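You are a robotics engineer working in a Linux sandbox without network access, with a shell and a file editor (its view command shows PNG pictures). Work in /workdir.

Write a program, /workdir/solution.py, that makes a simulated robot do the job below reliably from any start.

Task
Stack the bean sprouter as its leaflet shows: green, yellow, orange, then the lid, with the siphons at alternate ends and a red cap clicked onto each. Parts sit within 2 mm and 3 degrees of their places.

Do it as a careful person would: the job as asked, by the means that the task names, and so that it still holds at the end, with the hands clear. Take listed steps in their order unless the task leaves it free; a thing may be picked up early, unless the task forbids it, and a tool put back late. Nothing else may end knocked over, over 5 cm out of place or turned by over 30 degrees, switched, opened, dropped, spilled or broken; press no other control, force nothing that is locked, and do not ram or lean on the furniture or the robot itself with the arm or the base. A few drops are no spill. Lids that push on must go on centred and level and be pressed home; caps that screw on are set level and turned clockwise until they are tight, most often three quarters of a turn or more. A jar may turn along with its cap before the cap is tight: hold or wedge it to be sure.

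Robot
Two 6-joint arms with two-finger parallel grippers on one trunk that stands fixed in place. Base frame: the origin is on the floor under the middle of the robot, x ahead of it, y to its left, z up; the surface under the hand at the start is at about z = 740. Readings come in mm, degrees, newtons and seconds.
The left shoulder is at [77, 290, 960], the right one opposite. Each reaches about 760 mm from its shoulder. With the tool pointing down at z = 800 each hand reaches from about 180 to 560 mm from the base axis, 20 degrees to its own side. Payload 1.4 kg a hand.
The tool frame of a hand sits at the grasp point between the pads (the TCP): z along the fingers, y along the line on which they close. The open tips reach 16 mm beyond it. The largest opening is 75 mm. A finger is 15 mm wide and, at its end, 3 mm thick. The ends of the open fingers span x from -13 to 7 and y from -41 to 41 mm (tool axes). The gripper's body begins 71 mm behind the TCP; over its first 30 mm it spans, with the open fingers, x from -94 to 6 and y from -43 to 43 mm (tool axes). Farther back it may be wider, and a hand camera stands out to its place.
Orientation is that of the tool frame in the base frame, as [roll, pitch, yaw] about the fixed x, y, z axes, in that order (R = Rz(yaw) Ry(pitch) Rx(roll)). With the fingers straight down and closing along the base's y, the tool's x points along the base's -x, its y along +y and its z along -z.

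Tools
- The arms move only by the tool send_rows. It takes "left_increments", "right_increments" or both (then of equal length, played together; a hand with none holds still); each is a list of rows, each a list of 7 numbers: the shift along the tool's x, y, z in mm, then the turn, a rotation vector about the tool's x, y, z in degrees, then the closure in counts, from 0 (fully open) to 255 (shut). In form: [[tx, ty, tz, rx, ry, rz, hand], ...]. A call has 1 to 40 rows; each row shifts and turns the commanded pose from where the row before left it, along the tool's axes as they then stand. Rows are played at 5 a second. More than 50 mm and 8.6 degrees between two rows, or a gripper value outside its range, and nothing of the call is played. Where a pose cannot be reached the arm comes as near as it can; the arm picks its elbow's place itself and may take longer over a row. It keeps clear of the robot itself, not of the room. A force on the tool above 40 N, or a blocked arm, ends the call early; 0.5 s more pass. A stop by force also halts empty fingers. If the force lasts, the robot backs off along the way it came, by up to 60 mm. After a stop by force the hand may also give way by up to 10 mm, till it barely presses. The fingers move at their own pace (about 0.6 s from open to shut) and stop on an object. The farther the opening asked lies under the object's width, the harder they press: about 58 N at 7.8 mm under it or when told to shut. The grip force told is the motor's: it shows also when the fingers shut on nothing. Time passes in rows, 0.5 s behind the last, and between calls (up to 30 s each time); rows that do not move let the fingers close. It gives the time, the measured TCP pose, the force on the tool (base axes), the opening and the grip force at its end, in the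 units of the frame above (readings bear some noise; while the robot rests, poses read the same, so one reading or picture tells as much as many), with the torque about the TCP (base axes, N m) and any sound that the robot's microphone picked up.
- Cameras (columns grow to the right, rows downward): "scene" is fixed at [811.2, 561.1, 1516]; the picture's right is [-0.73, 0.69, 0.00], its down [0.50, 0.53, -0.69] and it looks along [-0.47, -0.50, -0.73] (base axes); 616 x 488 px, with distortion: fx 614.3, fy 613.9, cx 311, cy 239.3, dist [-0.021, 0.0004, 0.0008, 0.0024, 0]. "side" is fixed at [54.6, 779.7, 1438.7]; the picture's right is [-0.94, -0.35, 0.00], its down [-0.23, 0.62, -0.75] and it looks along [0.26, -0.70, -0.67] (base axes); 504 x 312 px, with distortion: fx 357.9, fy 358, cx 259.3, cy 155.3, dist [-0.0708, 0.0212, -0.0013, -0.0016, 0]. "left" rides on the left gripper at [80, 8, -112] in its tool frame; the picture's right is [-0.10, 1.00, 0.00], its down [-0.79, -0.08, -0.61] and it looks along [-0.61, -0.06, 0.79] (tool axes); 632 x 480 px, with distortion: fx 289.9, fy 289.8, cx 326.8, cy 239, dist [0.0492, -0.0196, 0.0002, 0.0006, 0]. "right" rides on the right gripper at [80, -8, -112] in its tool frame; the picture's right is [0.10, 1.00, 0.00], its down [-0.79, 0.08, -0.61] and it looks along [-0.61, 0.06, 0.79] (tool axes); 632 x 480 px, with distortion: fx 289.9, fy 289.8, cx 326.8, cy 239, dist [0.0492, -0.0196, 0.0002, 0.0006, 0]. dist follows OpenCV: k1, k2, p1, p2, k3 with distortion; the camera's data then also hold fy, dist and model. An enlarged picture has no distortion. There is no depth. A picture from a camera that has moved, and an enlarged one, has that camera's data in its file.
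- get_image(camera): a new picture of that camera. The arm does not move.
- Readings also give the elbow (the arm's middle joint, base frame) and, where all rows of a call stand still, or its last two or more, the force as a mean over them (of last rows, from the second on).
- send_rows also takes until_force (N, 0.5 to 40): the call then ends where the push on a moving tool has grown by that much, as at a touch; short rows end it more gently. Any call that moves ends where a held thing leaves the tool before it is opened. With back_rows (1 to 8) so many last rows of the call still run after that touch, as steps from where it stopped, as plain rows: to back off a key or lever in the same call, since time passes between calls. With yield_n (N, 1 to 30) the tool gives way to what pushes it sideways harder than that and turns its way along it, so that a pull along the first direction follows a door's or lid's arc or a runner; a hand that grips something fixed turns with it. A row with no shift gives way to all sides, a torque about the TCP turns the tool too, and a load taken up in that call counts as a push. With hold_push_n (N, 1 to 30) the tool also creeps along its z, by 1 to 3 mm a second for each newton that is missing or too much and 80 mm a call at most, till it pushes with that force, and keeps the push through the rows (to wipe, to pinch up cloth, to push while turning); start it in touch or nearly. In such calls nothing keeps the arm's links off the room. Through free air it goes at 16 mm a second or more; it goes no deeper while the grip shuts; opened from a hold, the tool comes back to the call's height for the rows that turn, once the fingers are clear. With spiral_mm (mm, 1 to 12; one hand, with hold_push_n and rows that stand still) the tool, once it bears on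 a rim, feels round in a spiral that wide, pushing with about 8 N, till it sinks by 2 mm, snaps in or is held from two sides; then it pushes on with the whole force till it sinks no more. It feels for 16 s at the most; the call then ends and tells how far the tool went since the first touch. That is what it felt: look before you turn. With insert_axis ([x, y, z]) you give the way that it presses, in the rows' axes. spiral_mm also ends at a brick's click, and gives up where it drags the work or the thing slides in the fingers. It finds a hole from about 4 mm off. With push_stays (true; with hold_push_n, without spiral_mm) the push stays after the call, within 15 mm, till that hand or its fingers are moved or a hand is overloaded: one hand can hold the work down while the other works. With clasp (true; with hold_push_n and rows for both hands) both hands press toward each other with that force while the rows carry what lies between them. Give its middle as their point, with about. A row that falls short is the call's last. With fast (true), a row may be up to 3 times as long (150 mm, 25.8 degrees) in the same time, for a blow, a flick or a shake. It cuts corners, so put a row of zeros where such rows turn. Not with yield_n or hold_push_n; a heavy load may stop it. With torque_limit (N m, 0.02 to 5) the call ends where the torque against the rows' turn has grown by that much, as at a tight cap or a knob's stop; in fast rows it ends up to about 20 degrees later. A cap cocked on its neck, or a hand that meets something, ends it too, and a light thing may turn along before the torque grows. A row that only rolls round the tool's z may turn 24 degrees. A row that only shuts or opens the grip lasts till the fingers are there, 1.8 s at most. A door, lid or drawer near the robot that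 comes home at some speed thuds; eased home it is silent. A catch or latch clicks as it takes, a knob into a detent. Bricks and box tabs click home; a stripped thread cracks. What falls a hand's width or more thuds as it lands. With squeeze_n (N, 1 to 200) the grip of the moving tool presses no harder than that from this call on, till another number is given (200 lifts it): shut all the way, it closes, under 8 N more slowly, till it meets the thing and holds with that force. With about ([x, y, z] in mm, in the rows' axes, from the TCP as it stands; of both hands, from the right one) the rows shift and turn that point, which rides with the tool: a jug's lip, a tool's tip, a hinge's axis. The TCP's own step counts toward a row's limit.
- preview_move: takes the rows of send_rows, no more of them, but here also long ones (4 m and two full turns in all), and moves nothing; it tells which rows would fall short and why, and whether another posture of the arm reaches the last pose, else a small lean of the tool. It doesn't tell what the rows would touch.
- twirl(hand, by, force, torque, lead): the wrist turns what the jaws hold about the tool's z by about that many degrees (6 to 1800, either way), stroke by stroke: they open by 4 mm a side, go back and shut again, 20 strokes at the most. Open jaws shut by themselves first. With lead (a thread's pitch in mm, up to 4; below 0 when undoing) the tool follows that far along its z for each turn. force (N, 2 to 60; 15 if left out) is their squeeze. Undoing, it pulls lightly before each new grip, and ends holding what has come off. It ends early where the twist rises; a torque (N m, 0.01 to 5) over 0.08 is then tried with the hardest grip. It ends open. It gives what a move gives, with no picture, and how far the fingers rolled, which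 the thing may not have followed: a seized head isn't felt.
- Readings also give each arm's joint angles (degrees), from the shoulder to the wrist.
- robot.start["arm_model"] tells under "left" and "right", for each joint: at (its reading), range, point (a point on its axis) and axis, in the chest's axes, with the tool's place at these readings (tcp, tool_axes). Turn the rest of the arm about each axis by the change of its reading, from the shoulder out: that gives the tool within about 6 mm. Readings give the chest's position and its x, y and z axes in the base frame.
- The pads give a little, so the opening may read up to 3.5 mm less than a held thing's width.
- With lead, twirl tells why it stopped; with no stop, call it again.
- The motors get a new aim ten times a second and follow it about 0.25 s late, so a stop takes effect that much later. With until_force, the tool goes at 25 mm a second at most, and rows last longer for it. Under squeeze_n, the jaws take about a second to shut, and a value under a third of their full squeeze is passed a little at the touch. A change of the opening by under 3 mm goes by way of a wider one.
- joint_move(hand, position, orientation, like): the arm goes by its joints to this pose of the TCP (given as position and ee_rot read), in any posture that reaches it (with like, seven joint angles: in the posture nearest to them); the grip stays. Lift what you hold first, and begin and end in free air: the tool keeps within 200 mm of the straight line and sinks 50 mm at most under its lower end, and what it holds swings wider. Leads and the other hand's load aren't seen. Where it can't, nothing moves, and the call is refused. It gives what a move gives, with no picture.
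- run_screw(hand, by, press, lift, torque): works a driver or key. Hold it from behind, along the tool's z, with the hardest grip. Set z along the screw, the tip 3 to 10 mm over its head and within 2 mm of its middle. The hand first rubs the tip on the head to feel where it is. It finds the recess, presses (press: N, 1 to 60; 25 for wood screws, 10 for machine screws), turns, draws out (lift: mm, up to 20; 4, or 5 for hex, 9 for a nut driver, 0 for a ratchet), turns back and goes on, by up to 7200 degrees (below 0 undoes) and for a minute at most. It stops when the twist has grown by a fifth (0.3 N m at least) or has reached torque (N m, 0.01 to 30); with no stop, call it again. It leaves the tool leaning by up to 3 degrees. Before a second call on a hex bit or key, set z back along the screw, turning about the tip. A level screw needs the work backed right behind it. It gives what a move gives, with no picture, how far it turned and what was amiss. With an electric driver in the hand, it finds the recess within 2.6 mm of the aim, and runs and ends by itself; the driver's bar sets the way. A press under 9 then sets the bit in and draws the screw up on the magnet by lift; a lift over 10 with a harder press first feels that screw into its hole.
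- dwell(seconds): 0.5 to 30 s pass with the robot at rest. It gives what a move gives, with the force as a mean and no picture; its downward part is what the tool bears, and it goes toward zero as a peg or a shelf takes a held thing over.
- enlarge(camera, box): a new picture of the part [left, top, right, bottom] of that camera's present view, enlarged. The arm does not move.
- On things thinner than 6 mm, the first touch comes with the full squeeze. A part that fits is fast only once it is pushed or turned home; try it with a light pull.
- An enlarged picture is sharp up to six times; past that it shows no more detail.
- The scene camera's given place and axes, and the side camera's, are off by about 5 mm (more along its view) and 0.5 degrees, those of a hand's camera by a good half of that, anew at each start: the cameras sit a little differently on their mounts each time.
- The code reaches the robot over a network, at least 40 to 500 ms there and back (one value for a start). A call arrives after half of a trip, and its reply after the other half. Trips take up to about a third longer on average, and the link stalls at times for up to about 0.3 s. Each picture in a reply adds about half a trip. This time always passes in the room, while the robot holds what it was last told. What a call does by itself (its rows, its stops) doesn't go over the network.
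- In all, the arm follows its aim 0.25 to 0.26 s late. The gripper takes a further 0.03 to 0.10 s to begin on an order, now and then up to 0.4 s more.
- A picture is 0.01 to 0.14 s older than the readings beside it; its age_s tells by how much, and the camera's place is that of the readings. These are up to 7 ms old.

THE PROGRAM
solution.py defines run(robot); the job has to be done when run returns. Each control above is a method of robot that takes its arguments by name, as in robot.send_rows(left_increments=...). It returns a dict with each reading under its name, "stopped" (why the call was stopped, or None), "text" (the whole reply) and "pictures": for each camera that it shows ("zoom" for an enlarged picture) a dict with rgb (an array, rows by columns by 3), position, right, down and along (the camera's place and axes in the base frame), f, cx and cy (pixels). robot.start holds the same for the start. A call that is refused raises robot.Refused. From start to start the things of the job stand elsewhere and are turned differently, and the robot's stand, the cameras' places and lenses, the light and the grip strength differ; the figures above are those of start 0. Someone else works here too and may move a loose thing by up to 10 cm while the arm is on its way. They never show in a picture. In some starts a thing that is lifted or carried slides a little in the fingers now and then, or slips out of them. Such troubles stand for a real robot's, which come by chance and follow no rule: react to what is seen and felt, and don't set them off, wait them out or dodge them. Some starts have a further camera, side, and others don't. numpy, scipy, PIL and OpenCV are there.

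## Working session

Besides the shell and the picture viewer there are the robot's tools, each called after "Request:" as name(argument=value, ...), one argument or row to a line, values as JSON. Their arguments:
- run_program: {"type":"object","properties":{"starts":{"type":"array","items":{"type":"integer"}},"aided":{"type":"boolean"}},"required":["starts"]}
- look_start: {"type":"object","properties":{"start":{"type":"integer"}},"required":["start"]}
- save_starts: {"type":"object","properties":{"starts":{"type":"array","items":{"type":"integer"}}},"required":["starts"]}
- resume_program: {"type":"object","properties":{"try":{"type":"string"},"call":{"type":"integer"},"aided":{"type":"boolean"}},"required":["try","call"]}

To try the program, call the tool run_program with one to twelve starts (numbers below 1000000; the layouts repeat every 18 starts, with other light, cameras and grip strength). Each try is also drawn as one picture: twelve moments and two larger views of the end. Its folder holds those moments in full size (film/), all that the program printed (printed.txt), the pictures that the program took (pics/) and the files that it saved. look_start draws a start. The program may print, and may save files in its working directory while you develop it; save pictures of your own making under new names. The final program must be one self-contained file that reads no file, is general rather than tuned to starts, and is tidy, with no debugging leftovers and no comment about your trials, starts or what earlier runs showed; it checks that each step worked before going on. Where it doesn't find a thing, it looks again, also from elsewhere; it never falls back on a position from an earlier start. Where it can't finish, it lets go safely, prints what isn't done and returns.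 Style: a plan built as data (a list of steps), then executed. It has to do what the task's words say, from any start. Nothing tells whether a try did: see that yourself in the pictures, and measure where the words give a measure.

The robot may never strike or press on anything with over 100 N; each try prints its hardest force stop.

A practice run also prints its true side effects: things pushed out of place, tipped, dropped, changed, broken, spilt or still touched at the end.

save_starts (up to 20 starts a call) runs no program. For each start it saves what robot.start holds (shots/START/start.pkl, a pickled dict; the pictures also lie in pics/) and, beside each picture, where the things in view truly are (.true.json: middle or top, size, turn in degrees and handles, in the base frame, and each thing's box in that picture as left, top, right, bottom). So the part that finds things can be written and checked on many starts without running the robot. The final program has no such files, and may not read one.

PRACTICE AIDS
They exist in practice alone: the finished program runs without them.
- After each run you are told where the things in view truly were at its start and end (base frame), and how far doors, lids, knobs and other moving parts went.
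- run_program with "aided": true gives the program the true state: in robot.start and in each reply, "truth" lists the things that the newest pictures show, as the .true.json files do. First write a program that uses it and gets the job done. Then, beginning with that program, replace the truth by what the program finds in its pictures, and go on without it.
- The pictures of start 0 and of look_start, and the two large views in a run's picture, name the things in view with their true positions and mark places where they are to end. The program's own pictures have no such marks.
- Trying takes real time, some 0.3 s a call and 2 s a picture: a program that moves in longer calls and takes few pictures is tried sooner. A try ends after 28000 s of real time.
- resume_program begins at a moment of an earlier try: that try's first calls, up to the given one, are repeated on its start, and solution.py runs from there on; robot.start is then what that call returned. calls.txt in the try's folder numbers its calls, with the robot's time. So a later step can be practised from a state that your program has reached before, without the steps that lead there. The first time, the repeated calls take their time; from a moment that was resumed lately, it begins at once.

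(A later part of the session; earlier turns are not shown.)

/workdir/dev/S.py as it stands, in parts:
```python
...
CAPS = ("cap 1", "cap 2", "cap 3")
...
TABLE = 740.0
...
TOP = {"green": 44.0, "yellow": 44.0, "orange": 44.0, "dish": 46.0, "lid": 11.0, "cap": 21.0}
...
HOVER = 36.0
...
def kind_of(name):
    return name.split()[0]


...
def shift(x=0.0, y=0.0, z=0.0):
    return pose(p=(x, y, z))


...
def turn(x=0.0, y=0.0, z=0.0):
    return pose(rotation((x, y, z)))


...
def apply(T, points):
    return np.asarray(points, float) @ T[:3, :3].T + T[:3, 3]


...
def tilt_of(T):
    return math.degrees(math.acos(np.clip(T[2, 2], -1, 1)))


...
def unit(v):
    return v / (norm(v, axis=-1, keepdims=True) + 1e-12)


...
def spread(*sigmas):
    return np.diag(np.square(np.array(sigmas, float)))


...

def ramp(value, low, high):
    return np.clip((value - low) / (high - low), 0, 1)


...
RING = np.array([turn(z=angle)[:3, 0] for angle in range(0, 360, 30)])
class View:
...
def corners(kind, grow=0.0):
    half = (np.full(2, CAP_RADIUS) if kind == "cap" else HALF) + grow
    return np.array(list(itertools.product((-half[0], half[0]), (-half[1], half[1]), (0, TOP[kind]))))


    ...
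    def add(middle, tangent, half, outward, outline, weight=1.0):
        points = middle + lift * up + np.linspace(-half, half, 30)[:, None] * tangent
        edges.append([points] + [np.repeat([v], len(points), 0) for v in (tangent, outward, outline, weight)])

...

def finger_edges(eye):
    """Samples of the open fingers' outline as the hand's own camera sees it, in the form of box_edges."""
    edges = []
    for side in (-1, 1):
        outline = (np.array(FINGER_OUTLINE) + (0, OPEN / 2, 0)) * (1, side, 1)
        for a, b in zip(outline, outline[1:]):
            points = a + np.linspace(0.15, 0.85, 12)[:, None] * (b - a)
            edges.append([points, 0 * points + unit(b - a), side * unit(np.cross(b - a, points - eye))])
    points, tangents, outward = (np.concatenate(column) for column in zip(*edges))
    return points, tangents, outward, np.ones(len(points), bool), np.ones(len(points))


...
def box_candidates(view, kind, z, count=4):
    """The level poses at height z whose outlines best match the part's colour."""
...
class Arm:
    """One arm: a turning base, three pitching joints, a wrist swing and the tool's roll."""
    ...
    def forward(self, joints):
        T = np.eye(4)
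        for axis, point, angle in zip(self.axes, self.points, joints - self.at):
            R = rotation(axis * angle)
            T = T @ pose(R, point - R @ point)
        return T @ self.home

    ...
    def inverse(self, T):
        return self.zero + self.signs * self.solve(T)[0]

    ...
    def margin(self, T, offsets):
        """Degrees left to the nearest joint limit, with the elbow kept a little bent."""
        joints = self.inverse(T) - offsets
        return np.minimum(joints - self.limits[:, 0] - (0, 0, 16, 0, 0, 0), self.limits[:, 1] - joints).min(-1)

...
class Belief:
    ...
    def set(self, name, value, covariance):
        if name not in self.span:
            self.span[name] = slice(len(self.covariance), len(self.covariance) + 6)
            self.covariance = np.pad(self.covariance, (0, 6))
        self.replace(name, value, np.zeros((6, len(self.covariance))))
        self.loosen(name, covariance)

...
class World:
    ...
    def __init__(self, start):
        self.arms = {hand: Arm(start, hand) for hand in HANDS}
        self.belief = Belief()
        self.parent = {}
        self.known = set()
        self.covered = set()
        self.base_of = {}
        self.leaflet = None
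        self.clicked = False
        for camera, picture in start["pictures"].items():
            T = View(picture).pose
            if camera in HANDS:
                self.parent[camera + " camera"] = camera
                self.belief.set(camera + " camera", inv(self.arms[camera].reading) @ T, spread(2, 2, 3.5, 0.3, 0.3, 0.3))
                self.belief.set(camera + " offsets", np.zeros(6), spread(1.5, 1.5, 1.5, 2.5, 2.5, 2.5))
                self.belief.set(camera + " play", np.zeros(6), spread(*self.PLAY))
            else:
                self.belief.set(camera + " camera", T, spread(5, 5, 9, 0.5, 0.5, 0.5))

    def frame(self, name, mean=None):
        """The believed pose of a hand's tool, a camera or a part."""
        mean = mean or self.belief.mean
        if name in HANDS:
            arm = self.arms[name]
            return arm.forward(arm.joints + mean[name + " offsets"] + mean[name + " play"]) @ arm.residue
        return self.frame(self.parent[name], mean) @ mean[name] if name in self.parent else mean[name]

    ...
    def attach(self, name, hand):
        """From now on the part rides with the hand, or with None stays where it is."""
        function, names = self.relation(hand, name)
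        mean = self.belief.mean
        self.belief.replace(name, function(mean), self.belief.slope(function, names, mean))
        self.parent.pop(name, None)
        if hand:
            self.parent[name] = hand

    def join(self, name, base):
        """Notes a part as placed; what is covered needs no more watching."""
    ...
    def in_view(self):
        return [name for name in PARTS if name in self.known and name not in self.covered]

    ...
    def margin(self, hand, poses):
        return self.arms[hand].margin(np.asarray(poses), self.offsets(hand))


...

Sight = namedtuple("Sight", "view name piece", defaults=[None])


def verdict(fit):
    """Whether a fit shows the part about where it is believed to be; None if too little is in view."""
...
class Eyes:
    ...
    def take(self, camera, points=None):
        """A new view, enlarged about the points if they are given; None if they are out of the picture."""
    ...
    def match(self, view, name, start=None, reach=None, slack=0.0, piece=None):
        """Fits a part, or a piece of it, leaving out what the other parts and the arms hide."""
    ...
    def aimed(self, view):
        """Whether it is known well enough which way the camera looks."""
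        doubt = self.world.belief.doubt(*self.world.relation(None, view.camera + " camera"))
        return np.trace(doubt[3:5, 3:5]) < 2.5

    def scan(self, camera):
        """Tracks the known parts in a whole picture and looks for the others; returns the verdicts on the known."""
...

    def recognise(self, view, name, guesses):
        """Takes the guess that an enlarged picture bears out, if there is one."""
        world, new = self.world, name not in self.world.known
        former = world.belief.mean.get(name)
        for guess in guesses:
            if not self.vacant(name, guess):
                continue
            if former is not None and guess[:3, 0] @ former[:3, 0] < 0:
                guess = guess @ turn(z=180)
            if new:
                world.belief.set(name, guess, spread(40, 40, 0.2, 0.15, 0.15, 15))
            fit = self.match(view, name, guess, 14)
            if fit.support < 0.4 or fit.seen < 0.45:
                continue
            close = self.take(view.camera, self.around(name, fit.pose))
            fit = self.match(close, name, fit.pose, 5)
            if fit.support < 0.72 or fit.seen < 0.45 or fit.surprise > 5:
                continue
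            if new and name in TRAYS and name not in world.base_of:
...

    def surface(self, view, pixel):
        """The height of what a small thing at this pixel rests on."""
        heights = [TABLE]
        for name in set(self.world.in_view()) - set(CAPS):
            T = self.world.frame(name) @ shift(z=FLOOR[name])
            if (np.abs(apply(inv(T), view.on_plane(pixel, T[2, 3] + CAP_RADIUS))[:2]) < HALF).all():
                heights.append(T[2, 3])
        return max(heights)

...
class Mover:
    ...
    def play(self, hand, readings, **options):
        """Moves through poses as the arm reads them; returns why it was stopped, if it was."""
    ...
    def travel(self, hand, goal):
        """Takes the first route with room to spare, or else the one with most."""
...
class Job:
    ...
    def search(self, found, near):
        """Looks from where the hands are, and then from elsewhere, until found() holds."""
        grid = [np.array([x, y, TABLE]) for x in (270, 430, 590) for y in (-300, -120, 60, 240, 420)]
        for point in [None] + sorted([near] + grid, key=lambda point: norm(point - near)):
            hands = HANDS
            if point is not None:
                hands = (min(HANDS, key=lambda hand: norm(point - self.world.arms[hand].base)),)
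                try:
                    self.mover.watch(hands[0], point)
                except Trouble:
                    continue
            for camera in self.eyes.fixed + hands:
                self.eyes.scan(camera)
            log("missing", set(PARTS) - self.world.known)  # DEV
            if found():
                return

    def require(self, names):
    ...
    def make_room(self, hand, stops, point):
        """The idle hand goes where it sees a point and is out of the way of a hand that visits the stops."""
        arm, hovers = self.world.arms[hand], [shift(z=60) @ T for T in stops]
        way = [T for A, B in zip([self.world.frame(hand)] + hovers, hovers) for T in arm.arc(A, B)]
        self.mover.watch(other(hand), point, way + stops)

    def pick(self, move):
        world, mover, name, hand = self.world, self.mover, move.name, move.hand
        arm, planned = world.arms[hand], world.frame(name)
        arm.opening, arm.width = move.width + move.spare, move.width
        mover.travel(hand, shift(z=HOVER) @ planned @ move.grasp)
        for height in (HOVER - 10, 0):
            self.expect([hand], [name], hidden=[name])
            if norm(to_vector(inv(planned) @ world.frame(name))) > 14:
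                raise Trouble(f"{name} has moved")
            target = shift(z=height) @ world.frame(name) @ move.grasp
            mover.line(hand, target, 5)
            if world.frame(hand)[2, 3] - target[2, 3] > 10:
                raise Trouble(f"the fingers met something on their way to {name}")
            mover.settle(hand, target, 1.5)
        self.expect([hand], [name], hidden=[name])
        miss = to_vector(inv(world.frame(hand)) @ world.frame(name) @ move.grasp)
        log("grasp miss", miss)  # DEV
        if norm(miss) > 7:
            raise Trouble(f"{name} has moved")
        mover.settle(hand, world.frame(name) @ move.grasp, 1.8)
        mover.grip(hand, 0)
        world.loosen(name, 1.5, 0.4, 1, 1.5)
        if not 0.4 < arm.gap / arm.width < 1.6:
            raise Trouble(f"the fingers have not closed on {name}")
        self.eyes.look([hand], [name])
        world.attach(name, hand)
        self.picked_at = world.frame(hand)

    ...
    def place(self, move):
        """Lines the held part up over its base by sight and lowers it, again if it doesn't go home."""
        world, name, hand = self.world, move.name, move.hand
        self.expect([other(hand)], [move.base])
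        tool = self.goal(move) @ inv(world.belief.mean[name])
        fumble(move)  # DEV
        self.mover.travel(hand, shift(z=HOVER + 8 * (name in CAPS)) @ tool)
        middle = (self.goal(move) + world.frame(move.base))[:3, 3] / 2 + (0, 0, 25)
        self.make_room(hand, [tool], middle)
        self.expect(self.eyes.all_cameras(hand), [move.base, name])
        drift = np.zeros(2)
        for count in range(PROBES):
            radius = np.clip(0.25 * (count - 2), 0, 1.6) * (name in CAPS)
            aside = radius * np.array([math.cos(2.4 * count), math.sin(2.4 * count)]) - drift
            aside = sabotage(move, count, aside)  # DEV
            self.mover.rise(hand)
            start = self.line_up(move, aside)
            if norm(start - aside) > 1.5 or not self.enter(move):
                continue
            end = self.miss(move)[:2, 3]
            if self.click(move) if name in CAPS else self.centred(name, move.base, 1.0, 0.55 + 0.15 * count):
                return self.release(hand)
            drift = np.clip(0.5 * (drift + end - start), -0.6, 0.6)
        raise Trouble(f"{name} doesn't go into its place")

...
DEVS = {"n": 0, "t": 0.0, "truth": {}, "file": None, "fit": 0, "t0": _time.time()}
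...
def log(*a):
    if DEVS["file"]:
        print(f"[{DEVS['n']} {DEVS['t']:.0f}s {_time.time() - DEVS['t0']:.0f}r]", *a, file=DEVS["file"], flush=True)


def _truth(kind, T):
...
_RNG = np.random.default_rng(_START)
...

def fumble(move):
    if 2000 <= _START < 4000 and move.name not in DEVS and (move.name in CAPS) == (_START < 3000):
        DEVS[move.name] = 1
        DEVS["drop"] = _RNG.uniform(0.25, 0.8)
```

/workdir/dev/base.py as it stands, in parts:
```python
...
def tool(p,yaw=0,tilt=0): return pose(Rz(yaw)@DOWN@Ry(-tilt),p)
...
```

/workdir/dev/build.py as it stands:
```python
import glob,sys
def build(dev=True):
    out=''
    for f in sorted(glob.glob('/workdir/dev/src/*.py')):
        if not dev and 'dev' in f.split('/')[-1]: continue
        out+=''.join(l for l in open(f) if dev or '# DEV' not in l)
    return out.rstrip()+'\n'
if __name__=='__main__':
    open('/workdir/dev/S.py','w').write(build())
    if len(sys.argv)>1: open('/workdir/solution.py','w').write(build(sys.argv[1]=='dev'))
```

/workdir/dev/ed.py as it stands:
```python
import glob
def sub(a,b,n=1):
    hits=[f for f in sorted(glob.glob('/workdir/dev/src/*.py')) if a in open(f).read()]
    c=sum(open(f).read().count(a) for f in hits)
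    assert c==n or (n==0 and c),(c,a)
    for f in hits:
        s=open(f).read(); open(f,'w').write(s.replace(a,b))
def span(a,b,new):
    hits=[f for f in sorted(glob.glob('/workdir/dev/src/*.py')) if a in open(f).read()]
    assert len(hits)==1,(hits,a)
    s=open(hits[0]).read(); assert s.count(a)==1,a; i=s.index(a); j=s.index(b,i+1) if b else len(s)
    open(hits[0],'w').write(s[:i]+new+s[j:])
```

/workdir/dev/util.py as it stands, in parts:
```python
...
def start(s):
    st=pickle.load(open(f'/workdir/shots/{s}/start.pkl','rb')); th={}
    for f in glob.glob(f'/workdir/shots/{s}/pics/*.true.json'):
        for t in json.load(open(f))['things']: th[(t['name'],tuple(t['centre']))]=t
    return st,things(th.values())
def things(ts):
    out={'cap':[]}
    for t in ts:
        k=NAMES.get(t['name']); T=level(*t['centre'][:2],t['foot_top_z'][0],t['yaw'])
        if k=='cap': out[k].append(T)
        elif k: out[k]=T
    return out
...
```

```bash
cd /workdir/dev; python3 - <<'EOF'
from ed import *
sub('''def finger_edges(eye):''','''def box_rests():
    """Ways in which a fallen tray or lid may be propped up on other things."""
    tilts = [(0, 0, 0), *(14 * RING[::3]), *(27 * RING)]
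    return [shift(z=20) @ turn(*tilt) @ shift(z=-20) for tilt in tilts]


def finger_edges(eye):''')
sub('''    def recognise(self, view, name, guesses):
        """Takes the guess that an enlarged picture bears out, if there is one."""''','''    def recognise(self, view, name, guesses, doubt=STANDING):
        """Takes the guess that an enlarged picture bears out, if there is one."""''')
sub('''world.belief.set(name, guess, spread(40, 40, 0.2, 0.15, 0.15, 15))''','''world.belief.set(name, guess, doubt)''')
sub('''Sight = namedtuple("Sight", "view name piece", defaults=[None])
''','''Sight = namedtuple("Sight", "view name piece", defaults=[None])
STANDING = spread(40, 40, 0.2, 0.15, 0.15, 15)
FALLEN = spread(20, 20, 15, 8, 8, 10)
''')
sub('''    def surface(self, view, pixel):''','''    def find_fallen(self, camera, name):
        """Looks for a tray or the lid that lies on other things, not far from where it was last."""
        world, view, former = self.world, self.take(camera), self.world.frame(name)
        for guess in box_candidates(view, name, TABLE + 18):
            if name in world.known or norm((guess - former)[:2, 3]) > 200 or not self.aimed(view):
                continue
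            close, fits = self.take(camera, apply(guess, corners(name, 30))), []
            for rest in box_rests():
                world.belief.set(name, guess @ rest, FALLEN)
                fits.append(self.match(close, name))
            world.belief.mean[name] = former
            best = max(fits, key=lambda fit: fit.support * min(fit.seen, 0.6))
            log("fallen", camera, name, sorted(round(float(f.support), 2) for f in fits)[::-1][:6], round(best.seen, 2), round(tilt_of(best.pose)), _truth(name, best.pose))  # DEV
            if best.support > 0.5:
                self.recognise(close, name, [best.pose], FALLEN)

    def surface(self, view, pixel):''')
sub('''            for camera in self.eyes.fixed + hands:
                self.eyes.scan(camera)
''','''            for camera in self.eyes.fixed + hands:
                self.eyes.scan(camera)
            for camera, name in itertools.product(hands + self.eyes.fixed, self.world.carried.difference(CAPS)):
                if name not in self.world.known:
                    self.eyes.find_fallen(camera, name)
''')
sub('''        self.covered = set()
''','''        self.covered = set()
        self.carried = set()
''')
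sub('''        if hand:
            self.parent[name] = hand
''','''        if hand:
            self.parent[name] = hand
            self.carried.add(name)
''')
sub('''def ramp(value, low, high):''','''def raised(tool, height):
    """A tool pose drawn upward within the plane of its pads."""
    return shift(*height * unit((0, 0, 1) - tool[2, 1] * tool[:3, 1])) @ tool


def ramp(value, low, high):''')
sub('mover.travel(hand, shift(z=HOVER) @ planned @ move.grasp)','mover.travel(hand, raised(planned @ move.grasp, HOVER))')
sub('target = shift(z=height) @ world.frame(name) @ move.grasp','target = raised(world.frame(name) @ move.grasp, height)')
sub('fumble(move)  # DEV','fumble(self, move)  # DEV')
sub('''def fumble(move):
''','''def fumble(job, move):
    if 4000 <= _START < 5000 and move.name not in DEVS and move.name not in CAPS:
        DEVS[move.name] = 1; w = job.world; now = w.frame(move.name)[:3, 3]
        props = [n for n in w.in_view() if n != move.name and n not in w.base_of]
        props.sort(key=lambda n: norm(w.frame(n)[:3, 3] - now) + 100 * (n in CAPS) + 60 * (n == "lid"))
        for n in props:
            p = w.frame(n)[:3, 3]; d = unit((now - p) * (1, 1, 0) + _RNG.normal(size=3) * (40, 40, 0))
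            to = p + d * (_RNG.uniform(20, 45) if n in CAPS else _RNG.uniform(50, 100)) + (0, 0, TOP[kind_of(n)] + 35)
            try:
                job.make_room(move.hand, [shift(*(to - now)) @ w.frame(move.hand)], p)
                job.mover.travel(move.hand, shift(*(to - now)) @ w.frame(move.hand))
            except Trouble:
                continue
            log("FUMBLE on", n); DEVS["drop"] = 1.0
            job.mover.play(move.hand, [w.arms[move.hand].reading])
''')
EOF
python3 build.py dev
```

```text
(no output)
```

Request:
run_program(
  starts=[4000,4001,4002,4003],
  aided=true,
)

```text
start 4000: the program ran to its end; ended at 800 s after 582 calls; force stops 0; side effects: none; picture: runs/032_start4000/film.png
truly, at the start (base frame, mm): sprouter drip dish middle [474.0, 78.0, 763.0], turned 57.0 degrees; green seed tray middle [337.0, 329.0, 762.0], turned -48.0 degrees; yellow seed tray middle [492.0, -116.0, 762.0], turned -93.0 degrees; orange seed tray middle [522.0, 328.0, 762.0], turned 93.0 degrees; sprouter lid middle [333.0, -172.0, 756.0], turned -109.0 degrees; siphon cap middle [263.0, 93.0, 750.0], turned 89.0 degrees; siphon cap middle [306.0, 41.0, 750.0], turned 48.0 degrees; siphon cap middle [310.0, 167.0, 750.0], turned 114.0 degrees; cone disc middle [404.0, -375.0, 771.0], turned -90.0 degrees; cone disc middle [314.0, -375.0, 771.0], turned -90.0 degrees; red sealing ring middle [504.0, -370.0, 761.0], turned -90.0 degrees; cone disc middle [404.0, -470.0, 771.0], turned -90.0 degrees; cone disc middle [314.0, -470.0, 771.0], turned -90.0 degrees; drying board middle [414.0, -470.0, 760.0], turned -90.0 degrees; drum hood middle [504.0, -470.0, 777.0], turned -90.0 degrees; white parting disc middle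 [404.0, -565.0, 781.0], turned -90.0 degrees
truly, at the end (base frame, mm): sprouter drip dish middle [474.0, 78.0, 763.0], turned 57.0 degrees; green seed tray middle [474.0, 78.0, 800.0], turned -123.0 degrees; yellow seed tray middle [474.0, 77.0, 836.0], turned 57.0 degrees; orange seed tray middle [473.0, 78.0, 872.0], turned -122.0 degrees; sprouter lid middle [473.0, 78.0, 902.0], turned -122.0 degrees; siphon cap middle [451.0, 42.0, 873.0], turned -138.0 degrees; siphon cap middle [451.0, 42.0, 801.0], turned 61.0 degrees; siphon cap middle [496.0, 113.0, 837.0], turned 51.0 degrees; sprouter leaflet middle [718.0, 130.0, 873.0], turned -96.0 degrees; red sealing ring middle [504.0, -370.0, 761.0], turned -90.0 degrees; cone disc middle [404.0, -375.0, 771.0], turned -90.0 degrees
green onto dish: green has left the fingers
cap onto green: cap 1 not seen where expected
yellow onto green: yellow has left the fingers
The sprouter is stacked.

start 4001: the program ran to its end; ended at 550 s after 602 calls; force stops 0; side effects: none; picture: runs/032_start4001/film.png
truly, at the start (base frame, mm): sprouter drip dish middle [455.0, 159.0, 763.0], turned 113.0 degrees; green seed tray middle [262.0, 373.0, 762.0], turned -100.0 degrees; yellow seed tray middle [488.0, -62.0, 762.0], turned 106.0 degrees; orange seed tray middle [471.0, 413.0, 762.0], turned -140.0 degrees; sprouter lid middle [282.0, -13.0, 756.0], turned 70.0 degrees; siphon cap middle [348.0, 219.0, 750.0], turned 166.0 degrees; siphon cap middle [246.0, 223.0, 750.0], turned -88.0 degrees; siphon cap middle [282.0, 111.0, 750.0], turned 22.0 degrees; cone disc middle [264.0, -275.0, 771.0], turned -90.0 degrees; cone disc middle [354.0, -275.0, 771.0], turned -90.0 degrees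; red sealing ring middle [454.0, -270.0, 761.0], turned -90.0 degrees; cone disc middle [264.0, -370.0, 771.0], turned -90.0 degrees; sprouter leaflet middle [683.0, 240.0, 873.0], turned -91.0 degrees; cone disc middle [354.0, -370.0, 771.0], turned -90.0 degrees; drying board middle [364.0, -370.0, 760.0], turned -90.0 degrees; drum hood middle [454.0, -370.0, 777.0], turned -90.0 degrees
truly, at the end (base frame, mm): sprouter drip dish middle [455.0, 159.0, 763.0], turned 113.0 degrees; green seed tray middle [455.0, 159.0, 800.0], turned -67.0 degrees; yellow seed tray middle [455.0, 160.0, 836.0], turned 113.0 degrees; orange seed tray middle [455.0, 160.0, 872.0], turned -67.0 degrees; sprouter lid middle [454.0, 159.0, 902.0], turned 113.0 degrees; siphon cap middle [438.0, 198.0, 837.0], turned -124.0 degrees; sprouter leaflet middle [683.0, 240.0, 873.0], turned -91.0 degrees; red sealing ring middle [454.0, -270.0, 761.0], turned -90.0 degrees; cone disc middle [354.0, -275.0, 771.0], turned -90.0 degrees; cone disc middle [264.0, -275.0, 771.0], turned -90.0 degrees; drum hood middle [454.0, -370.0, 777.0], turned -90.0 degrees; cone disc middle [354.0, -370.0, 771.0], turned -90.0 degrees
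green onto dish: green has left the fingers
yellow onto green: yellow has left the fingers
orange onto yellow: orange has left the fingers
lid onto orange: lid has left the fingers
The sprouter is stacked.

start 4002: the program crashed; ended at 276 s after 493 calls; force stops 0; side effects: sp yellow is still touched; picture: runs/032_start4002/film.png
truly, at the start (base frame, mm): sprouter drip dish middle [533.0, 99.0, 763.0], turned -159.0 degrees; green seed tray middle [382.0, 299.0, 762.0], turned 79.0 degrees; yellow seed tray middle [572.0, -232.0, 762.0], turned 26.0 degrees; orange seed tray middle [608.0, 293.0, 762.0], turned -17.0 degrees; sprouter lid middle [383.0, -233.0, 756.0], turned 82.0 degrees; siphon cap middle [416.0, 16.0, 750.0], turned -111.0 degrees; siphon cap middle [459.0, -65.0, 750.0], turned 95.0 degrees; siphon cap middle [506.0, -59.0, 750.0], turned -46.0 degrees; cone disc middle [364.0, -425.0, 771.0], turned -90.0 degrees; cone disc middle [454.0, -425.0, 771.0], turned -90.0 degrees; red sealing ring middle [554.0, -420.0, 761.0], turned -90.0 degrees; cone disc middle [364.0, -520.0, 771.0], turned -90.0 degrees; cone disc middle [454.0, -520.0, 771.0], turned -90.0 degrees; drying board middle [464.0, -520.0, 760.0], turned -90.0 degrees; drum hood middle [554.0, -520.0, 777.0], turned -90.0 degrees
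truly, at the end (base frame, mm): sprouter drip dish middle [533.0, 99.0, 763.0], turned -159.0 degrees; green seed tray middle [534.0, 99.0, 800.0], turned 21.0 degrees; yellow seed tray middle [375.0, -15.0, 812.0], turned 85.0 degrees; orange seed tray middle [608.0, 293.0, 762.0], turned -17.0 degrees; sprouter lid middle [383.0, -233.0, 756.0], turned 82.0 degrees; siphon cap middle [573.0, 114.0, 801.0], turned -46.0 degrees; siphon cap middle [459.0, -65.0, 750.0], turned 95.0 degrees; siphon cap middle [506.0, -59.0, 750.0], turned -46.0 degrees; cone disc middle [364.0, -425.0, 771.0], turned -90.0 degrees; cone disc middle [454.0, -425.0, 771.0], turned -90.0 degrees; cone disc middle [364.0, -520.0, 771.0], turned -90.0 degrees; cone disc middle [454.0, -520.0, 771.0], turned -90.0 degrees; drying board middle [464.0, -520.0, 760.0], turned -90.0 degrees; red sealing ring middle [554.0, -420.0, 761.0], turned -90.0 degrees; drum hood middle [554.0, -520.0, 777.0], turned -90.0 degrees; cone disc middle [364.0, -615.0, 771.0], turned -90.0 degrees
green onto dish: green has left the fingers
cap onto green: the left hand fell short
Traceback (most recent call last):
  File "solution.py", line 1973, in run
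    job.perform(remaining[0])
    ~~~~~~~~~~~^^^^^^^^^^^^^^
  File "solution.py", line 1916, in perform
    self.assemble(step)
    ~~~~~~~~~~~~~^^^^^^
  File "solution.py", line 1937, in assemble
    self.attempt(step, names)
    ~~~~~~~~~~~~^^^^^^^^^^^^^
  File "solution.py", line 1897, in attempt
    self.execute(move)
    ~~~~~~~~~~~~^^^^^^
  File "solution.py", line 1912, in execute
    self.place(move)
    ~~~~~~~~~~^^^^^^
  File "solution.py", line 1759, in place
    fumble(self, move)  # DEV
    ~~~~~~^^^^^^^^^^^^
  File "solution.py", line 2102, in fumble
    job.mover.travel(move.hand, shift(*(to - now)) @ w.frame(move.hand))
    ~~~~~~~~~~~~~~~~^^^^^^^^^^^^^^^^^^^^^^^^^^^^^^^^^^^^^^^^^^^^^^^^^^^^
  File "solution.py", line 1371, in travel
    if least > most + 2.5 and self.playable(hand, poses):
                              ~~~~~~~~~~~~~^^^^^^^^^^^^^
  File "solution.py", line 1390, in playable
    reply = self.robot.preview_move(**{hand + "_increments": rows})
  File "solution.py", line 2015, in call
    raise RuntimeError("dev abort")
RuntimeError: dev abort

start 4003: the program crashed; ended at 213 s after 391 calls; force stops 0; side effects: sp cap2 is still touched; picture: runs/032_start4003/film.png
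truly, at the start (base frame, mm): sprouter drip dish middle [504.0, -66.0, 763.0], turned -14.0 degrees; green seed tray middle [375.0, 230.0, 762.0], turned -95.0 degrees; yellow seed tray middle [580.0, -237.0, 762.0], turned -9.0 degrees; orange seed tray middle [535.0, 211.0, 762.0], turned -88.0 degrees; sprouter lid middle [353.0, -317.0, 756.0], turned 91.0 degrees; siphon cap middle [336.0, 70.0, 750.0], turned -157.0 degrees; siphon cap middle [340.0, 24.0, 750.0], turned -123.0 degrees; siphon cap middle [358.0, -150.0, 750.0], turned 54.0 degrees; cone disc middle [364.0, -475.0, 771.0], turned -90.0 degrees; cone disc middle [454.0, -475.0, 771.0], turned -90.0 degrees; red sealing ring middle [554.0, -470.0, 761.0], turned -90.0 degrees; cone disc middle [364.0, -570.0, 771.0], turned -90.0 degrees; cone disc middle [454.0, -570.0, 771.0], turned -90.0 degrees; drying board middle [464.0, -570.0, 760.0], turned -90.0 degrees
truly, at the end (base frame, mm): sprouter drip dish middle [504.0, -66.0, 763.0], turned -14.0 degrees; green seed tray middle [504.0, -66.0, 800.0], turned 166.0 degrees; yellow seed tray middle [580.0, -237.0, 762.0], turned -9.0 degrees; orange seed tray middle [536.0, 211.0, 762.0], turned -88.0 degrees; sprouter lid middle [353.0, -317.0, 756.0], turned 91.0 degrees; siphon cap middle [336.0, 70.0, 750.0], turned -157.0 degrees; siphon cap middle [340.0, 24.0, 750.0], turned -123.0 degrees; siphon cap middle [464.0, -56.0, 818.0], turned -110.0 degrees; sprouter leaflet middle [777.0, 44.0, 873.0], turned -89.0 degrees; cone disc middle [454.0, -475.0, 771.0], turned -90.0 degrees; red sealing ring middle [554.0, -470.0, 761.0], turned -90.0 degrees; cone disc middle [364.0, -475.0, 771.0], turned -90.0 degrees
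green onto dish: green has left the fingers
cap onto green: no clear way for the right hand
Traceback (most recent call last):
  File "solution.py", line 1973, in run
    job.perform(remaining[0])
    ~~~~~~~~~~~^^^^^^^^^^^^^^
  File "solution.py", line 1916, in perform
    self.assemble(step)
    ~~~~~~~~~~~~~^^^^^^
  File "solution.py", line 1937, in assemble
    self.attempt(step, names)
    ~~~~~~~~~~~~^^^^^^^^^^^^^
  File "solution.py", line 1897, in attempt
    self.execute(move)
    ~~~~~~~~~~~~^^^^^^
  File "solution.py", line 1912, in execute
    self.place(move)
    ~~~~~~~~~~^^^^^^
  File "solution.py", line 1770, in place
    start = self.line_up(move, aside)
  File "solution.py", line 1782, in line_up
    self.mover.approach(move.hand, self.aim(move, (*aside, ENTRY[kind_of(move.name)] + 3.5)), 0.6)
    ~~~~~~~~~~~~~~~~~~~^^^^^^^^^^^^^^^^^^^^^^^^^^^^^^^^^^^^^^^^^^^^^^^^^^^^^^^^^^^^^^^^^^^^^^^^^^^
  File "solution.py", line 1323, in approach
    self.follow(hand, straight(now, shift(z=max(T[2, 3] + 15 - now[2, 3], 0)) @ now, 7) + run_up)
    ~~~~~~~~~~~^^^^^^^^^^^^^^^^^^^^^^^^^^^^^^^^^^^^^^^^^^^^^^^^^^^^^^^^^^^^^^^^^^^^^^^^^^^^^^^^^^
  File "solution.py", line 1283, in follow
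    stopped = self.play(hand, self.readings(hand, poses))
  File "solution.py", line 1261, in play
    reply = self.robot.send_rows(**{hand + "_increments": rows[first:first + 40]}, **options)
  File "solution.py", line 2015, in call
    raise RuntimeError("dev abort")
RuntimeError: dev abort
```

```bash
cd /workdir/dev; for s in 4000 4001 4002 4003; do echo == $s; W=190 ./lg 32_$s | grep -E "FUMBLE on|fallen|PRINT|MOVE|missing \{" | sed -E 's/ q \[.*//' | awk '{k=$0; sub(/^[0-9]+ /,"",k); if(k!=p) print; p=k}' | head -40; done
```

```text
== 4000
26 MOVE green left cost 0.7 base dish grasp [-1.5 53.5 37] lean 0
45 FUMBLE on orange
46 PRINT green onto dish: green has left the fingers
50 MOVE green left cost 0.7 base dish grasp [-1.5 -53.5 37] lean 0
106 MOVE cap 1 left cost 1.8 base green grasp [-0.8 1.3 23] lean 0
119 PRINT cap onto green: cap 1 not seen where expected
126 MOVE cap 1 right cost 2.9 base green grasp [1.1 -1.1 23] lean 0
208 MOVE yellow right cost 3.7 base green grasp [-73.5 19.1 36.6] lean 10
231 FUMBLE on lid
232 PRINT yellow onto green: yellow has left the fingers
243 fallen left yellow [0.82 0.81 0.8 0.8 0.8 0.8] 0.85 19 true [391 -161 777] -90 tilt 19 err [-3.7 -6.7 0.5]
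244 MOVE yellow right cost 2.9 base green grasp [-73.5 -1.5 37] lean 0
307 MOVE cap 2 left cost 2.5 base yellow grasp [-0.8 1.3 23] lean 0
363 MOVE orange left cost 2.9 base yellow grasp [-1.5 -53.5 37] lean 0
448 MOVE cap 3 left cost 2.8 base orange grasp [0 0.1 23.1] lean 10
510 MOVE lid right cost 2.7 base orange grasp [-5.3 0 30.2] lean 30
578 PRINT The sprouter is stacked.
== 4001
20 MOVE green left cost 1 base dish grasp [-73.5 -1.5 37] lean 0
39 FUMBLE on orange
40 PRINT green onto dish: green has left the fingers
59 fallen left green [0.87 0.87 0.87 0.86 0.86 0.86] 0.79 7 true [401 397 801] -97 tilt 7 err [3.2 3.8 0.9]
60 missing {'orange'}
60 MOVE green left cost 1.2 base dish grasp [-73.5 -1.5 37] lean 0
112 MOVE cap 2 left cost 2.7 base green grasp [0 -0.1 23.1] lean 10
175 MOVE yellow left cost 1.7 base green grasp [73.5 2.9 36.6] lean 10
196 FUMBLE on lid
197 PRINT yellow onto green: yellow has left the fingers
209 fallen left yellow [0.83 0.83 0.78 0.4 0.4 0.38] 0.91 19 true [345 -13 777] 107 tilt 19 err [0.1 -1.1 0.7]
210 MOVE yellow left cost 1 base green grasp [2.9 53.5 36.6] lean 10
268 MOVE cap 3 left cost 1.3 base yellow grasp [-0.8 1.3 23] lean 0
325 MOVE orange left cost 1.5 base yellow grasp [-73.5 -2.9 36.6] lean 10
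350 FUMBLE on cap 1
351 PRINT orange onto yellow: orange has left the fingers
365 fallen left orange [0.91 0.91 0.91 0.91 0.91 0.9] 0.95 8 true [298 139 772] -141 tilt 8 err [1.9 0.6 -0.6]
366 missing {'cap 1'}
366 MOVE orange left cost 2.6 base yellow grasp [-1.5 -53.5 37] lean 0
437 MOVE cap 1 left cost 2.1 base orange grasp [0 0.1 23.1] lean 10
504 MOVE lid left cost 1.5 base orange grasp [2.9 0 31.6] lean 10
528 PRINT lid onto orange: lid has left the fingers
532 MOVE lid left cost 2.7 base orange grasp [2.9 0 31.6] lean 10
596 PRINT The sprouter is stacked.
== 4002
19 MOVE green left cost 1.3 base dish grasp [2.9 -53.5 36.6] lean 10
82 FUMBLE on dish
83 PRINT green onto dish: green has left the fingers
95 fallen left green [0.79 0.79 0.78 0.78 0.78 0.77] 0.81 29 true [423 160 783] 57 tilt 28 err [10.6 -0.4 0]
96 MOVE green left cost 1 base dish grasp [-2.9 53.5 36.6] lean 10
170 MOVE cap 1 left cost 4.1 base green grasp [-2.1 3.6 22] lean 20
223 PRINT cap onto green: the left hand fell short
234 MOVE yellow right cost 5 base None grasp [-2.9 53.5 36.6] lean 10
269 MOVE yellow left cost 1.6 base green grasp [2.9 -53.5 36.6] lean 10
== 4003
28 MOVE green left cost 2.3 base dish grasp [73.5 -4.1 36] lean 20
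46 FUMBLE on orange
47 PRINT green onto dish: green has left the fingers
56 fallen left green [0.91 0.9 0.87 0.74 0.71 0.71] 0.45 31 true [433 244 782] -93 tilt 27 err [14 1.9 -5.4]
58 fallen right green [0.8 0.79 0.79 0.79 0.79 0.57] 0.88 27 true [433 244 782] -93 tilt 27 err [12 2.3 -3.5]
61 missing {'green'}
69 fallen left green [0.84 0.79 0.79 0.77 0.77 0.75] 0.5 28 true [433 244 782] -93 tilt 27 err [16.3 1.2 -7.6]
70 MOVE green left cost 2.3 base dish grasp [73.5 -4.1 36] lean 20
136 MOVE cap 1 right cost 2.8 base green grasp [-1.4 0.4 23] lean 0
340 PRINT cap onto green: no clear way for the right hand
357 MOVE cap 1 right cost 2.8 base green grasp [0 -1.5 23] lean 0
```

```bash
cd /workdir/dev; W=200 ./lg 32_4003 136 400 'fit#' | awk '{k=$0; sub(/^[0-9]+ /,"",k); k=substr(k,1,12); if(k!=p || k !~ /preview/) print; p=k}' | head -70; W=200 ./lg 32_4003 150 340 | grep preview | cut -d' ' -f2- | sort | uniq -c | sort -rn | head -5
```

```text
136 loosened cap 2 scene cap 2
136 loosened vote 0.07
136 loosened right offsets right cap 2
136 loosened vote 0.06
136 MOVE cap 1 right cost 2.8 base green grasp [-1.4 0.4 23] lean 0 q [22 40 105 35 90 37] [26 55 62 62 91 85] to [474.8 -54.2 788.4] off [-1.8 -2 1.9 -3.8 -2.1 3.9]
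136 watch left 298 dist 402 elev 0.68 frame 0.0
137 route left 35 13
138 rows left 13 [455 115.3 1010.2] F [-0.1 -0.6 -1.6] gap 15.4 
139 route right 33 30
140 rows right 30 [359.4 -150.9 789.3] F [-1.2 -1 1.7] gap 38 
142 rows right 1 [359.3 -154.2 787.6] F [-2.2 -0.4 0.6] gap 38 
144 rows right 6 [357.1 -155 762.3] F [-0.1 0 1.3] gap 38 
145 rows right 1 [358.3 -155.2 761.9] F [-2.3 0.1 -0.1] gap 38 
146 grasp miss [-0.1 0 -0.5 0.1 0.1 -0.1]
147 rows right 1 [359 -154.6 761.5] F [-0.3 -0.6 0.5] gap 14.5 
149 rows right 9 [357.9 -154.6 810.8] F [-1.5 -1.4 -0.7] gap 14.5 
150 loosened cap 1 right cap 1
150 loosened vote 0.06
152 preview rt: row 16 (row 16: joint 4 at its end (1 is at the shoulder); short by 9 mm and 0.
340 PRINT cap onto green: no clear way for the right hand
340 watch left 289 dist 373 elev 0.66 frame 0.0
341 route left 67 9
342 rows left 9 [302.2 16 948.4] F [2.2 -1.5 0.9] gap 15.4 
343 route right 999 4
344 rows right 4 [358.5 -155.3 800.6] F [-1.5 0.6 1.4] gap 14.5 
345 loosened right offsets right lid
345 loosened lid right lid
345 loosened vote 0.3
346 rows right 3 [359 -154.6 783.6] F [-0.9 -0.6 0.6] gap 14.5 
347 rows right 7 [359.5 -153.1 764.4] F [-0.5 0 -0.1] gap 14.5 
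348 rows right 1 [358.6 -153.3 762.6] F [-0.1 -1.1 1.8] gap 14.5 
349 rows right 1 [358.6 -153.4 762.7] F [-0.7 -0.3 0.9] gap 27.4 
350 rows right 6 [358.9 -152.7 804] F [-0.2 -0.6 -1.7] gap 27.4 
355 cap rests [(0 88 [0.98 0 0.98 0.78]) (90 98 [0.87 0 0.25 0.44]) (90 98 [0.85 0 0.25 0.44]) (180 -77 [0.5 0 0.59 0.45])] true [357 -146 750] 54 tilt 0 err [13.7 0.7 -1.4]
357 MOVE cap 1 right cost 2.8 base green grasp [0 -1.5 23] lean 0 q [33 37 108 35 90 -57] [26 53 66 61 90 100] to [475.4 -51 788.7] off [-0.8 -1.7 2.5 -5.4 -1.3 4.7]
357 watch left 332 dist 417 elev 0.65 frame 0.0
358 route left 80 8
359 rows left 8 [402.2 135.8 1012.5] F [-2.3 1.4 -1] gap 15.4 
360 route right 37 41
361 rows right 40 [363.5 -149.9 800.2] F [0.5 -0.5 1.1] gap 37.4 
362 rows right 1 [363.5 -149.9 800.2] F [-0.6 0.3 0.7] gap 37.4 
364 rows right 3 [365.5 -150.7 790.8] F [-1.7 -1 0.5] gap 37.4 
366 rows right 6 [366.6 -149.6 763.5] F [-0.3 0.1 1.5] gap 37.4 
367 rows right 1 [366.6 -150.7 762.9] F [-0.7 0.3 1.8] gap 37.4 
368 grasp miss [0 0.7 -1.1 0 -0.1 0.2]
369 rows right 1 [367.1 -151.1 763] F [1 1.4 1.4] gap 14.9 
371 rows right 9 [367 -151.6 812.8] F [-0.4 1 -0.9] gap 14.9 
377 route right 44 49
378 rows right 40 [453.3 -56 891.5] F [-2.4 -1 -0.1] gap 14.6 
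379 rows right 9 [457.7 -54 859.6] F [-0.6 -0.2 2] gap 14.6 
379 watch left 297 dist 412 elev 0.62 frame 0.01
388 rows right 7 [463.7 -58.5 824.1] F [1.2 0.8 0.6] gap 14.6 
389 rows right 10 [463 -56.8 826.9] F [0 0.4 -0.1] gap 14.6 
     19 preview rt: row 13 (row 13: joint 4 at its end (1 is at the shoulder); short by 10 mm and 0
     13 preview rt: row 12 (row 12: joint 4 at its end (1 is at the shoulder); short by 10 mm and 0
     12 preview rt: row 18 (row 18: joint 4 at its end (1 is at the shoulder); short by 11 mm and 0
     12 preview rt: row 13 (row 13: joint 4 at its end (1 is at the shoulder); short by 9 mm and 0.
     11 preview rt: row 14 (row 14: joint 4 at its end (1 is at the shoulder); short by 9 mm and 0.
```

```bash
cd /workdir/dev; W=220 ./lg 32_4002 170 234 'fit#' | grep -v "^19\|^20" | tail -32; echo;  W=170 ./lg 32_4000 106 126 'xxx' | grep -E "cap|rows|PRINT" | head -40
```

```text
170 watch right 411 dist 480 elev 0.38 frame 0.01
171 route right 73 10
172 rows right 10 [548.2 -191.3 948.9] F [-2.7 0.5 -1.5] gap 75.1 
176 route left 45 28
177 rows left 28 [416 26.7 797.1] F [0.4 0.2 1] gap 37.4 
179 rows left 3 [417.2 22.2 786.4] F [-0.3 -0.7 -0.1] gap 37.4 
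181 rows left 6 [418.4 21.5 759.9] F [0.8 -0.2 0.4] gap 37.4 
182 grasp miss [0 -0.4 0.9 -0.3 -0.2 0]
183 rows left 1 [417.8 21.7 759.5] F [-0.6 0.5 0.5] gap 15 
185 rows left 9 [418.2 22.4 806.8] F [0 -0.2 -1.6] gap 15 
213 miss [0.1 -0.7 16.6 0.1 -0.3 0] relerr [-0.2 -0.3 0.3]
214 rows left 3 [572.3 116.3 818.7] F [0.6 -0.1 0.7] gap 15 
214 enter [0.2 -0.6 9.4 0.3 -0.4 0] relerr [-0.2 -0.2 0]
215 rows left 5 [571.7 116.7 808.3] F [1.1 -1.4 8.2] gap 15 snap
216 rows left 1 [572.8 116.4 806.2] F [-0.1 0 1.4] gap 27.8 
217 rows left 6 [572.1 116.2 843.5] F [3 -2.4 -1.3] gap 27.8 
218 rows left 1 [572.1 116.3 843.7] F [3.8 -1.4 -0.7] gap 27.8 
219 preview t: row 4 (row 4: the arm can't take that pose from this posture; short by 8 mm and 
220 preview t: row 2 3 4 5 (row 2: the arm can't take that pose from this posture; short by 9.
221 preview t: row 2 3 4 5 6 (row 2: the arm can't take that pose from this posture; short by
222 preview t: row 1 2 3 4 5 6 7 8 9 (row 1: the arm can't take that pose from this postu
223 rows left 9 [571.5 117.5 846.1] F [2.8 -1.6 -0.3] gap 27.8 rm can: row 1 (row 1: the arm can't take that pose from this posture; short by 3 mm and 
223 PRINT cap onto green: the left hand fell short
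227 loosened left offsets left green
227 loosened vote 0.09
227 sits green [0.9 0.1 0.3] [0.7 -0.4] true [534 99 800] 21 tilt 0 err [9.3 -3.4 -0.2] true [533 99 763] -159 tilt 0 err [9.6 -2.9 -0.1]
231 loosened left offsets left green
231 loosened vote 0.42
231 sits green [0.8 0 0.1] [0.7 -0.3] true [534 99 800] 21 tilt 0 err [9.3 -3.6 -0.1] true [533 99 763] -159 tilt 0 err [9.6 -3.3 -0.1]
231 stack green [0.7 -0.2] t[1 0] e[-0.3 -0.2]
234 MOVE yellow right cost 5 base None grasp [-2.9 53.5 36.6] lean 10 q [13 66 49 55 88 -12] [49 39 99 34 84 -36] to [379.9 -11.8 740] off [-0.3 -0.8 0.7 -1.3 1.2 0.4]
234 watch left 272 dist 450 elev 0.59 frame 0.01

106 MOVE cap 1 left cost 1.8 base green grasp [-0.8 1.3 23] lean 0 q [48 43 97 40 90 -12] [29 50 71 58 90 101] to [454.2 37.1 789.8] off [-0.3 0.2 0.5 -1.4 -1.4 2.6]
108 rows right 8 [549.5 -187 954.7] F [-5.4 0.5 -0.9] gap 75 
114 rows left 36 [308.8 42.4 802.4] F [-0.6 0.3 1.1] gap 38.4 
115 fit#202 left cap sup 0.00 seen 1.00 sur 0 sc 7.4 d [0 0 0 0 0 0] true [263 93 750] 89 tilt 0 err [45.8 -56.4 -1.4]
115 fit#203 left cap sup 0.00 seen 1.00 sur 0 sc 7.4 d [0 0 0 0 0 0] true [263 93 750] 89 tilt 0 err [45.8 -56.4 -1.4]
115 fit#204 left cap sup 0.00 seen 1.00 sur 0 sc 7.4 d [0 0 0 0 0 0] true [263 93 750] 89 tilt 0 err [45.8 -56.4 -1.4]
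118 fit#205 right cap sup 0.07 seen 1.00 sur 0.5 sc 4.4 d [-3.3 0.5 1.8 0.1 0.4 0] true [263 93 750] 89 tilt 0 err [42.5 -56 0.4]
118 fit#206 side cap sup 0.00 seen 1.00 sur 0 sc 2 d [0 0 0 0 0 0] true [263 93 750] 89 tilt 0 err [45.8 -56.4 -1.4]
118 fit#207 right cap sup 0.08 seen 1.00 sur 0.4 sc 4.4 d [-4 0 1.7 0 0.5 0] true [263 93 750] 89 tilt 0 err [41.9 -56.4 0.3]
118 fit#208 right cap sup 0.08 seen 1.00 sur 0.3 sc 4.4 d [-3.4 0.5 1.7 0.1 0.3 0] true [263 93 750] 89 tilt 0 err [42.4 -56 0.4]
118 fit#209 side cap sup 0.00 seen 1.00 sur 0 sc 2 d [0 0 0 0 0 0] true [263 93 750] 89 tilt 0 err [45.8 -56.4 -1.4]
119 fit#211 left cap sup 0.00 seen 1.00 sur 0 sc 1.5 d [0 0 0 0 0 0] true [263 93 750] 89 tilt 0 err [45.6 -56.4 -1.4]
119 fit#212 left cap sup 0.88 seen 1.00 sur 1.9 sc 1.9 d [0.9 2.1 -0.7 0 -0.3 -0.6] true [263 93 750] 89 tilt 0 err [3.8 -4.9 -4]
119 fit#213 left cap sup 0.00 seen 1.00 sur 0 sc 1.5 d [0 0 0 0 0 0] true [263 93 750] 89 tilt 0 err [46 -56.5 -1.4]
119 fit#214 left cap sup 0.00 seen 1.00 sur 0 sc 1.5 d [0 0 0 0 0 0] true [263 93 750] 89 tilt 0 err [46 -56.5 -1.4]
119 PRINT cap onto green: cap 1 not seen where expected
120 fit#216 left cap sup 0.77 seen 1.00 sur 0.5 sc 1.9 d [0 -0.1 -0.3 -0.1 -0.1 0] true [263 93 750] 89 tilt 0 err [3.3 -6.8 -3.6]
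120 fit#217 left cap sup 0.83 seen 1.00 sur 0.6 sc 1.9 d [0 -0.3 -1.2 -0.2 -0.1 0] true [263 93 750] 89 tilt 0 err [3.4 -6.9 -4.4]
120 fit#218 left cap sup 0.90 seen 1.00 sur 1 sc 1.9 d [0.1 -0.5 -1.4 -0.9 -0.6 0] true [263 93 750] 89 tilt 0 err [3.4 -7 -4.6]
120 loosened left offsets left cap 3
120 loosened cap 3 left cap 3
120 fit#220 left cap sup 0.90 seen 1.00 sur 0.5 sc 1.9 d [0 -0.1 -0.2 -0.2 -0.2 0.1] true [263 93 750] 89 tilt 0 err [2.7 -4.8 -3.4]
121 fit#221 left cap sup 0.98 seen 1.00 sur 0.8 sc 7.7 d [-1.4 -0.1 0.7 0.3 -0.1 0] true [372 101 750] 48 tilt 0 err [2.6 -3.7 1.2]
121 fit#222 left cap sup 0.96 seen 1.00 sur 1.3 sc 8.4 d [1.8 -0.2 1.3 -0.3 -0.3 0] true [372 101 750] 48 tilt 0 err [2.3 -3.6 -0.8]
121 fit#223 left cap sup 0.48 seen 1.00 sur 0.6 sc 8.1 d [-0.2 1.8 -0.2 11.4 0 0] true [372 101 750] 48 tilt 0 err [3.6 -3.8 -1.8]
121 fit#224 left cap sup 0.15 seen 1.00 sur 0.4 sc 8 d [0 3.7 3.2 6.3 0 0] true [372 101 750] 48 tilt 0 err [4.4 0.5 -2]
121 fit#225 left cap sup 0.21 seen 1.00 sur 1.2 sc 7.6 d [0.3 0.5 -3.5 22.8 0 0] true [372 101 750] 48 tilt 0 err [7.5 -7.8 -2.3]
121 fit#226 left cap sup 0.41 seen 1.00 sur 1.8 sc 7.8 d [-0.1 -4.3 3.6 -34.5 0 0] true [372 101 750] 48 tilt 0 err [1.6 -3.4 -1.9]
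121 fit#227 left cap sup 0.37 seen 1.00 sur 0.6 sc 7.8 d [-0.6 1.2 2.7 6 0.1 0] true [372 101 750] 48 tilt 0 err [1.3 -3.5 -1.4]
121 fit#228 left cap sup 0.22 seen 1.00 sur 0.3 sc 8.1 d [0 -1.6 -1.1 6.5 0 0] true [372 101 750] 48 tilt 0 err [2.9 -0.7 -2]
121 fit#229 left cap sup 0.29 seen 1.00 sur 0.7 sc 8.2 d [0 1.8 -2 14.1 0 0] true [372 101 750] 48 tilt 0 err [3.2 -1.2 -2]
121 fit#230 left cap sup 0.44 seen 1.00 sur 1.2 sc 8.1 d [0.4 -3.6 0.8 -23.1 0 0] true [372 101 750] 48 tilt 0 err [4.3 -3.1 -2.4]
124 fit#231 left cap sup 0.99 seen 1.00 sur 0.2 sc 7.7 d [-0.1 0 0.1 0.1 -0.1 0] true [372 101 750] 48 tilt 0 err [2.5 -3.7 1.3]
124 fit#232 right cap sup 0.00 seen 0.16 sur 0 sc 3.8 d [0 0 0 0 0 0] true [372 101 750] 48 tilt 0 err [2.6 -3.7 1.2]
124 fit#233 side cap sup 0.86 seen 1.00 sur 0.6 sc 2 d [1.1 -1.5 -1.8 -0.1 0.1 0] true [372 101 750] 48 tilt 0 err [3.7 -5.2 -0.5]
124 fit#234 left cap sup 0.98 seen 1.00 sur 0.2 sc 8.4 d [-0.1 0 0.2 -0.1 -0.1 0] true [372 101 750] 48 tilt 0 err [2.4 -3.6 -0.9]
124 fit#235 side cap sup 0.88 seen 1.00 sur 0.5 sc 2.1 d [-1.3 -1.1 1.4 0 0 0] true [372 101 750] 48 tilt 0 err [3.6 -4.7 -2.1]
124 fit#236 left cap sup 0.47 seen 1.00 sur 0.1 sc 8.1 d [0.1 0 0.1 0.2 0 0] true [372 101 750] 48 tilt 0 err [3.7 -3.8 -1.9]
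124 fit#237 right cap sup 0.00 seen 0.26 sur 0 sc 3.8 d [0 0 0 0 0 0] true [372 101 750] 48 tilt 0 err [3.6 -3.8 -1.8]
124 fit#238 side cap sup 0.33 seen 1.00 sur 1.2 sc 2.1 d [0.4 0.7 1.5 -24.1 0 0] true [372 101 750] 48 tilt 0 err [5.1 1 -2.2]
```

```bash
cd /workdir/dev; W=200 ./lg 32_4003 147 152 'xx' | head -20; python3 - <<'EOF'
from util import *
st,th=start(7); a=Arm(st,'right'); print(a.limits.T,a.links)
T=a.forward(np.array([26,55,62,62,91,85.]))
for h in (0,36,44,60,80): print(h,a.inverse(shift(z=h)@T), a.margin(shift(z=h)@T,np.array([-1.8,-2,1.9,-3.8,-2.1,3.9])))
EOF
```

```text
147 rows right 1 [359 -154.6 761.5] F [-0.3 -0.6 0.5] gap 14.5 
148 fit#449 right cap sup 0.84 seen 0.38 sur 1.1 sc 8.2 d [0.8 1 -0.6 -0.4 -0.4 0] true [358 -149 751] 54 tilt 1 err [16.3 4.8 -6.7]
148 fit#450 right cap sup 0.87 seen 0.39 sur 0.4 sc 8.2 d [0.2 0 -0.3 -0.3 -0.1 0] true [358 -149 751] 54 tilt 1 err [15.9 4.7 -6.5]
148 fit#451 right cap sup 0.87 seen 0.39 sur 0.3 sc 8.2 d [0.2 0 -0.3 -0.4 0 0] true [358 -149 751] 54 tilt 1 err [16 4.7 -6.5]
149 rows right 9 [357.9 -154.6 810.8] F [-1.5 -1.4 -0.7] gap 14.5 
150 fit#452 right cap sup 0.74 seen 0.39 sur 0.5 sc 8.1 d [-0.1 0 0.2 0.6 0.3 0] true [358 -150 799] 54 tilt 1 err [15.1 5.4 -5.3]
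150 fit#453 right cap sup 0.92 seen 0.38 sur 1.2 sc 8.1 d [0.5 0.1 -0.6 4.5 -4.1 0] true [358 -150 799] 54 tilt 1 err [15 4.7 -6.2]
150 loosened cap 1 right cap 1
150 fit#454 right cap sup 0.92 seen 0.38 sur 0.3 sc 8.1 d [-0.1 0 0.2 0.1 -0.3 0] true [358 -150 799] 54 tilt 1 err [14.8 4.7 -5.9]
150 loosened vote 0.06
151 fit#455 left green sup 0.88 seen 1.00 sur 1.8 sc 2.6 d [-1.8 -3.8 -1.4 -0.5 -0.5 -0.3] true [504 -66 800] 166 tilt 0 err [15.8 6.1 -2.2]
152 preview rt: row 16 (row 16: joint 4 at its end (1 is at the shoulder); short by 9 mm and 0.
[[-148.  -88.    2.  -88.    2. -118.]
 [ 173.  118.  175.   88.  178.  118.]] [263.96 252.18  74.04]
0 [26.   55.01 61.98 62.02 91.   85.  ] 22.180276132549196
36 [26.   53.14 57.14 68.72 91.   85.  ] 15.481272528512548
44 [26.   52.88 55.79 70.33 91.   85.  ] 13.868466966064162
60 [26.   52.59 52.69 73.72 91.   85.  ] 10.47633806488895
80 [26.   52.69 47.96 78.36 91.   85.  ] 5.844319129535421
```

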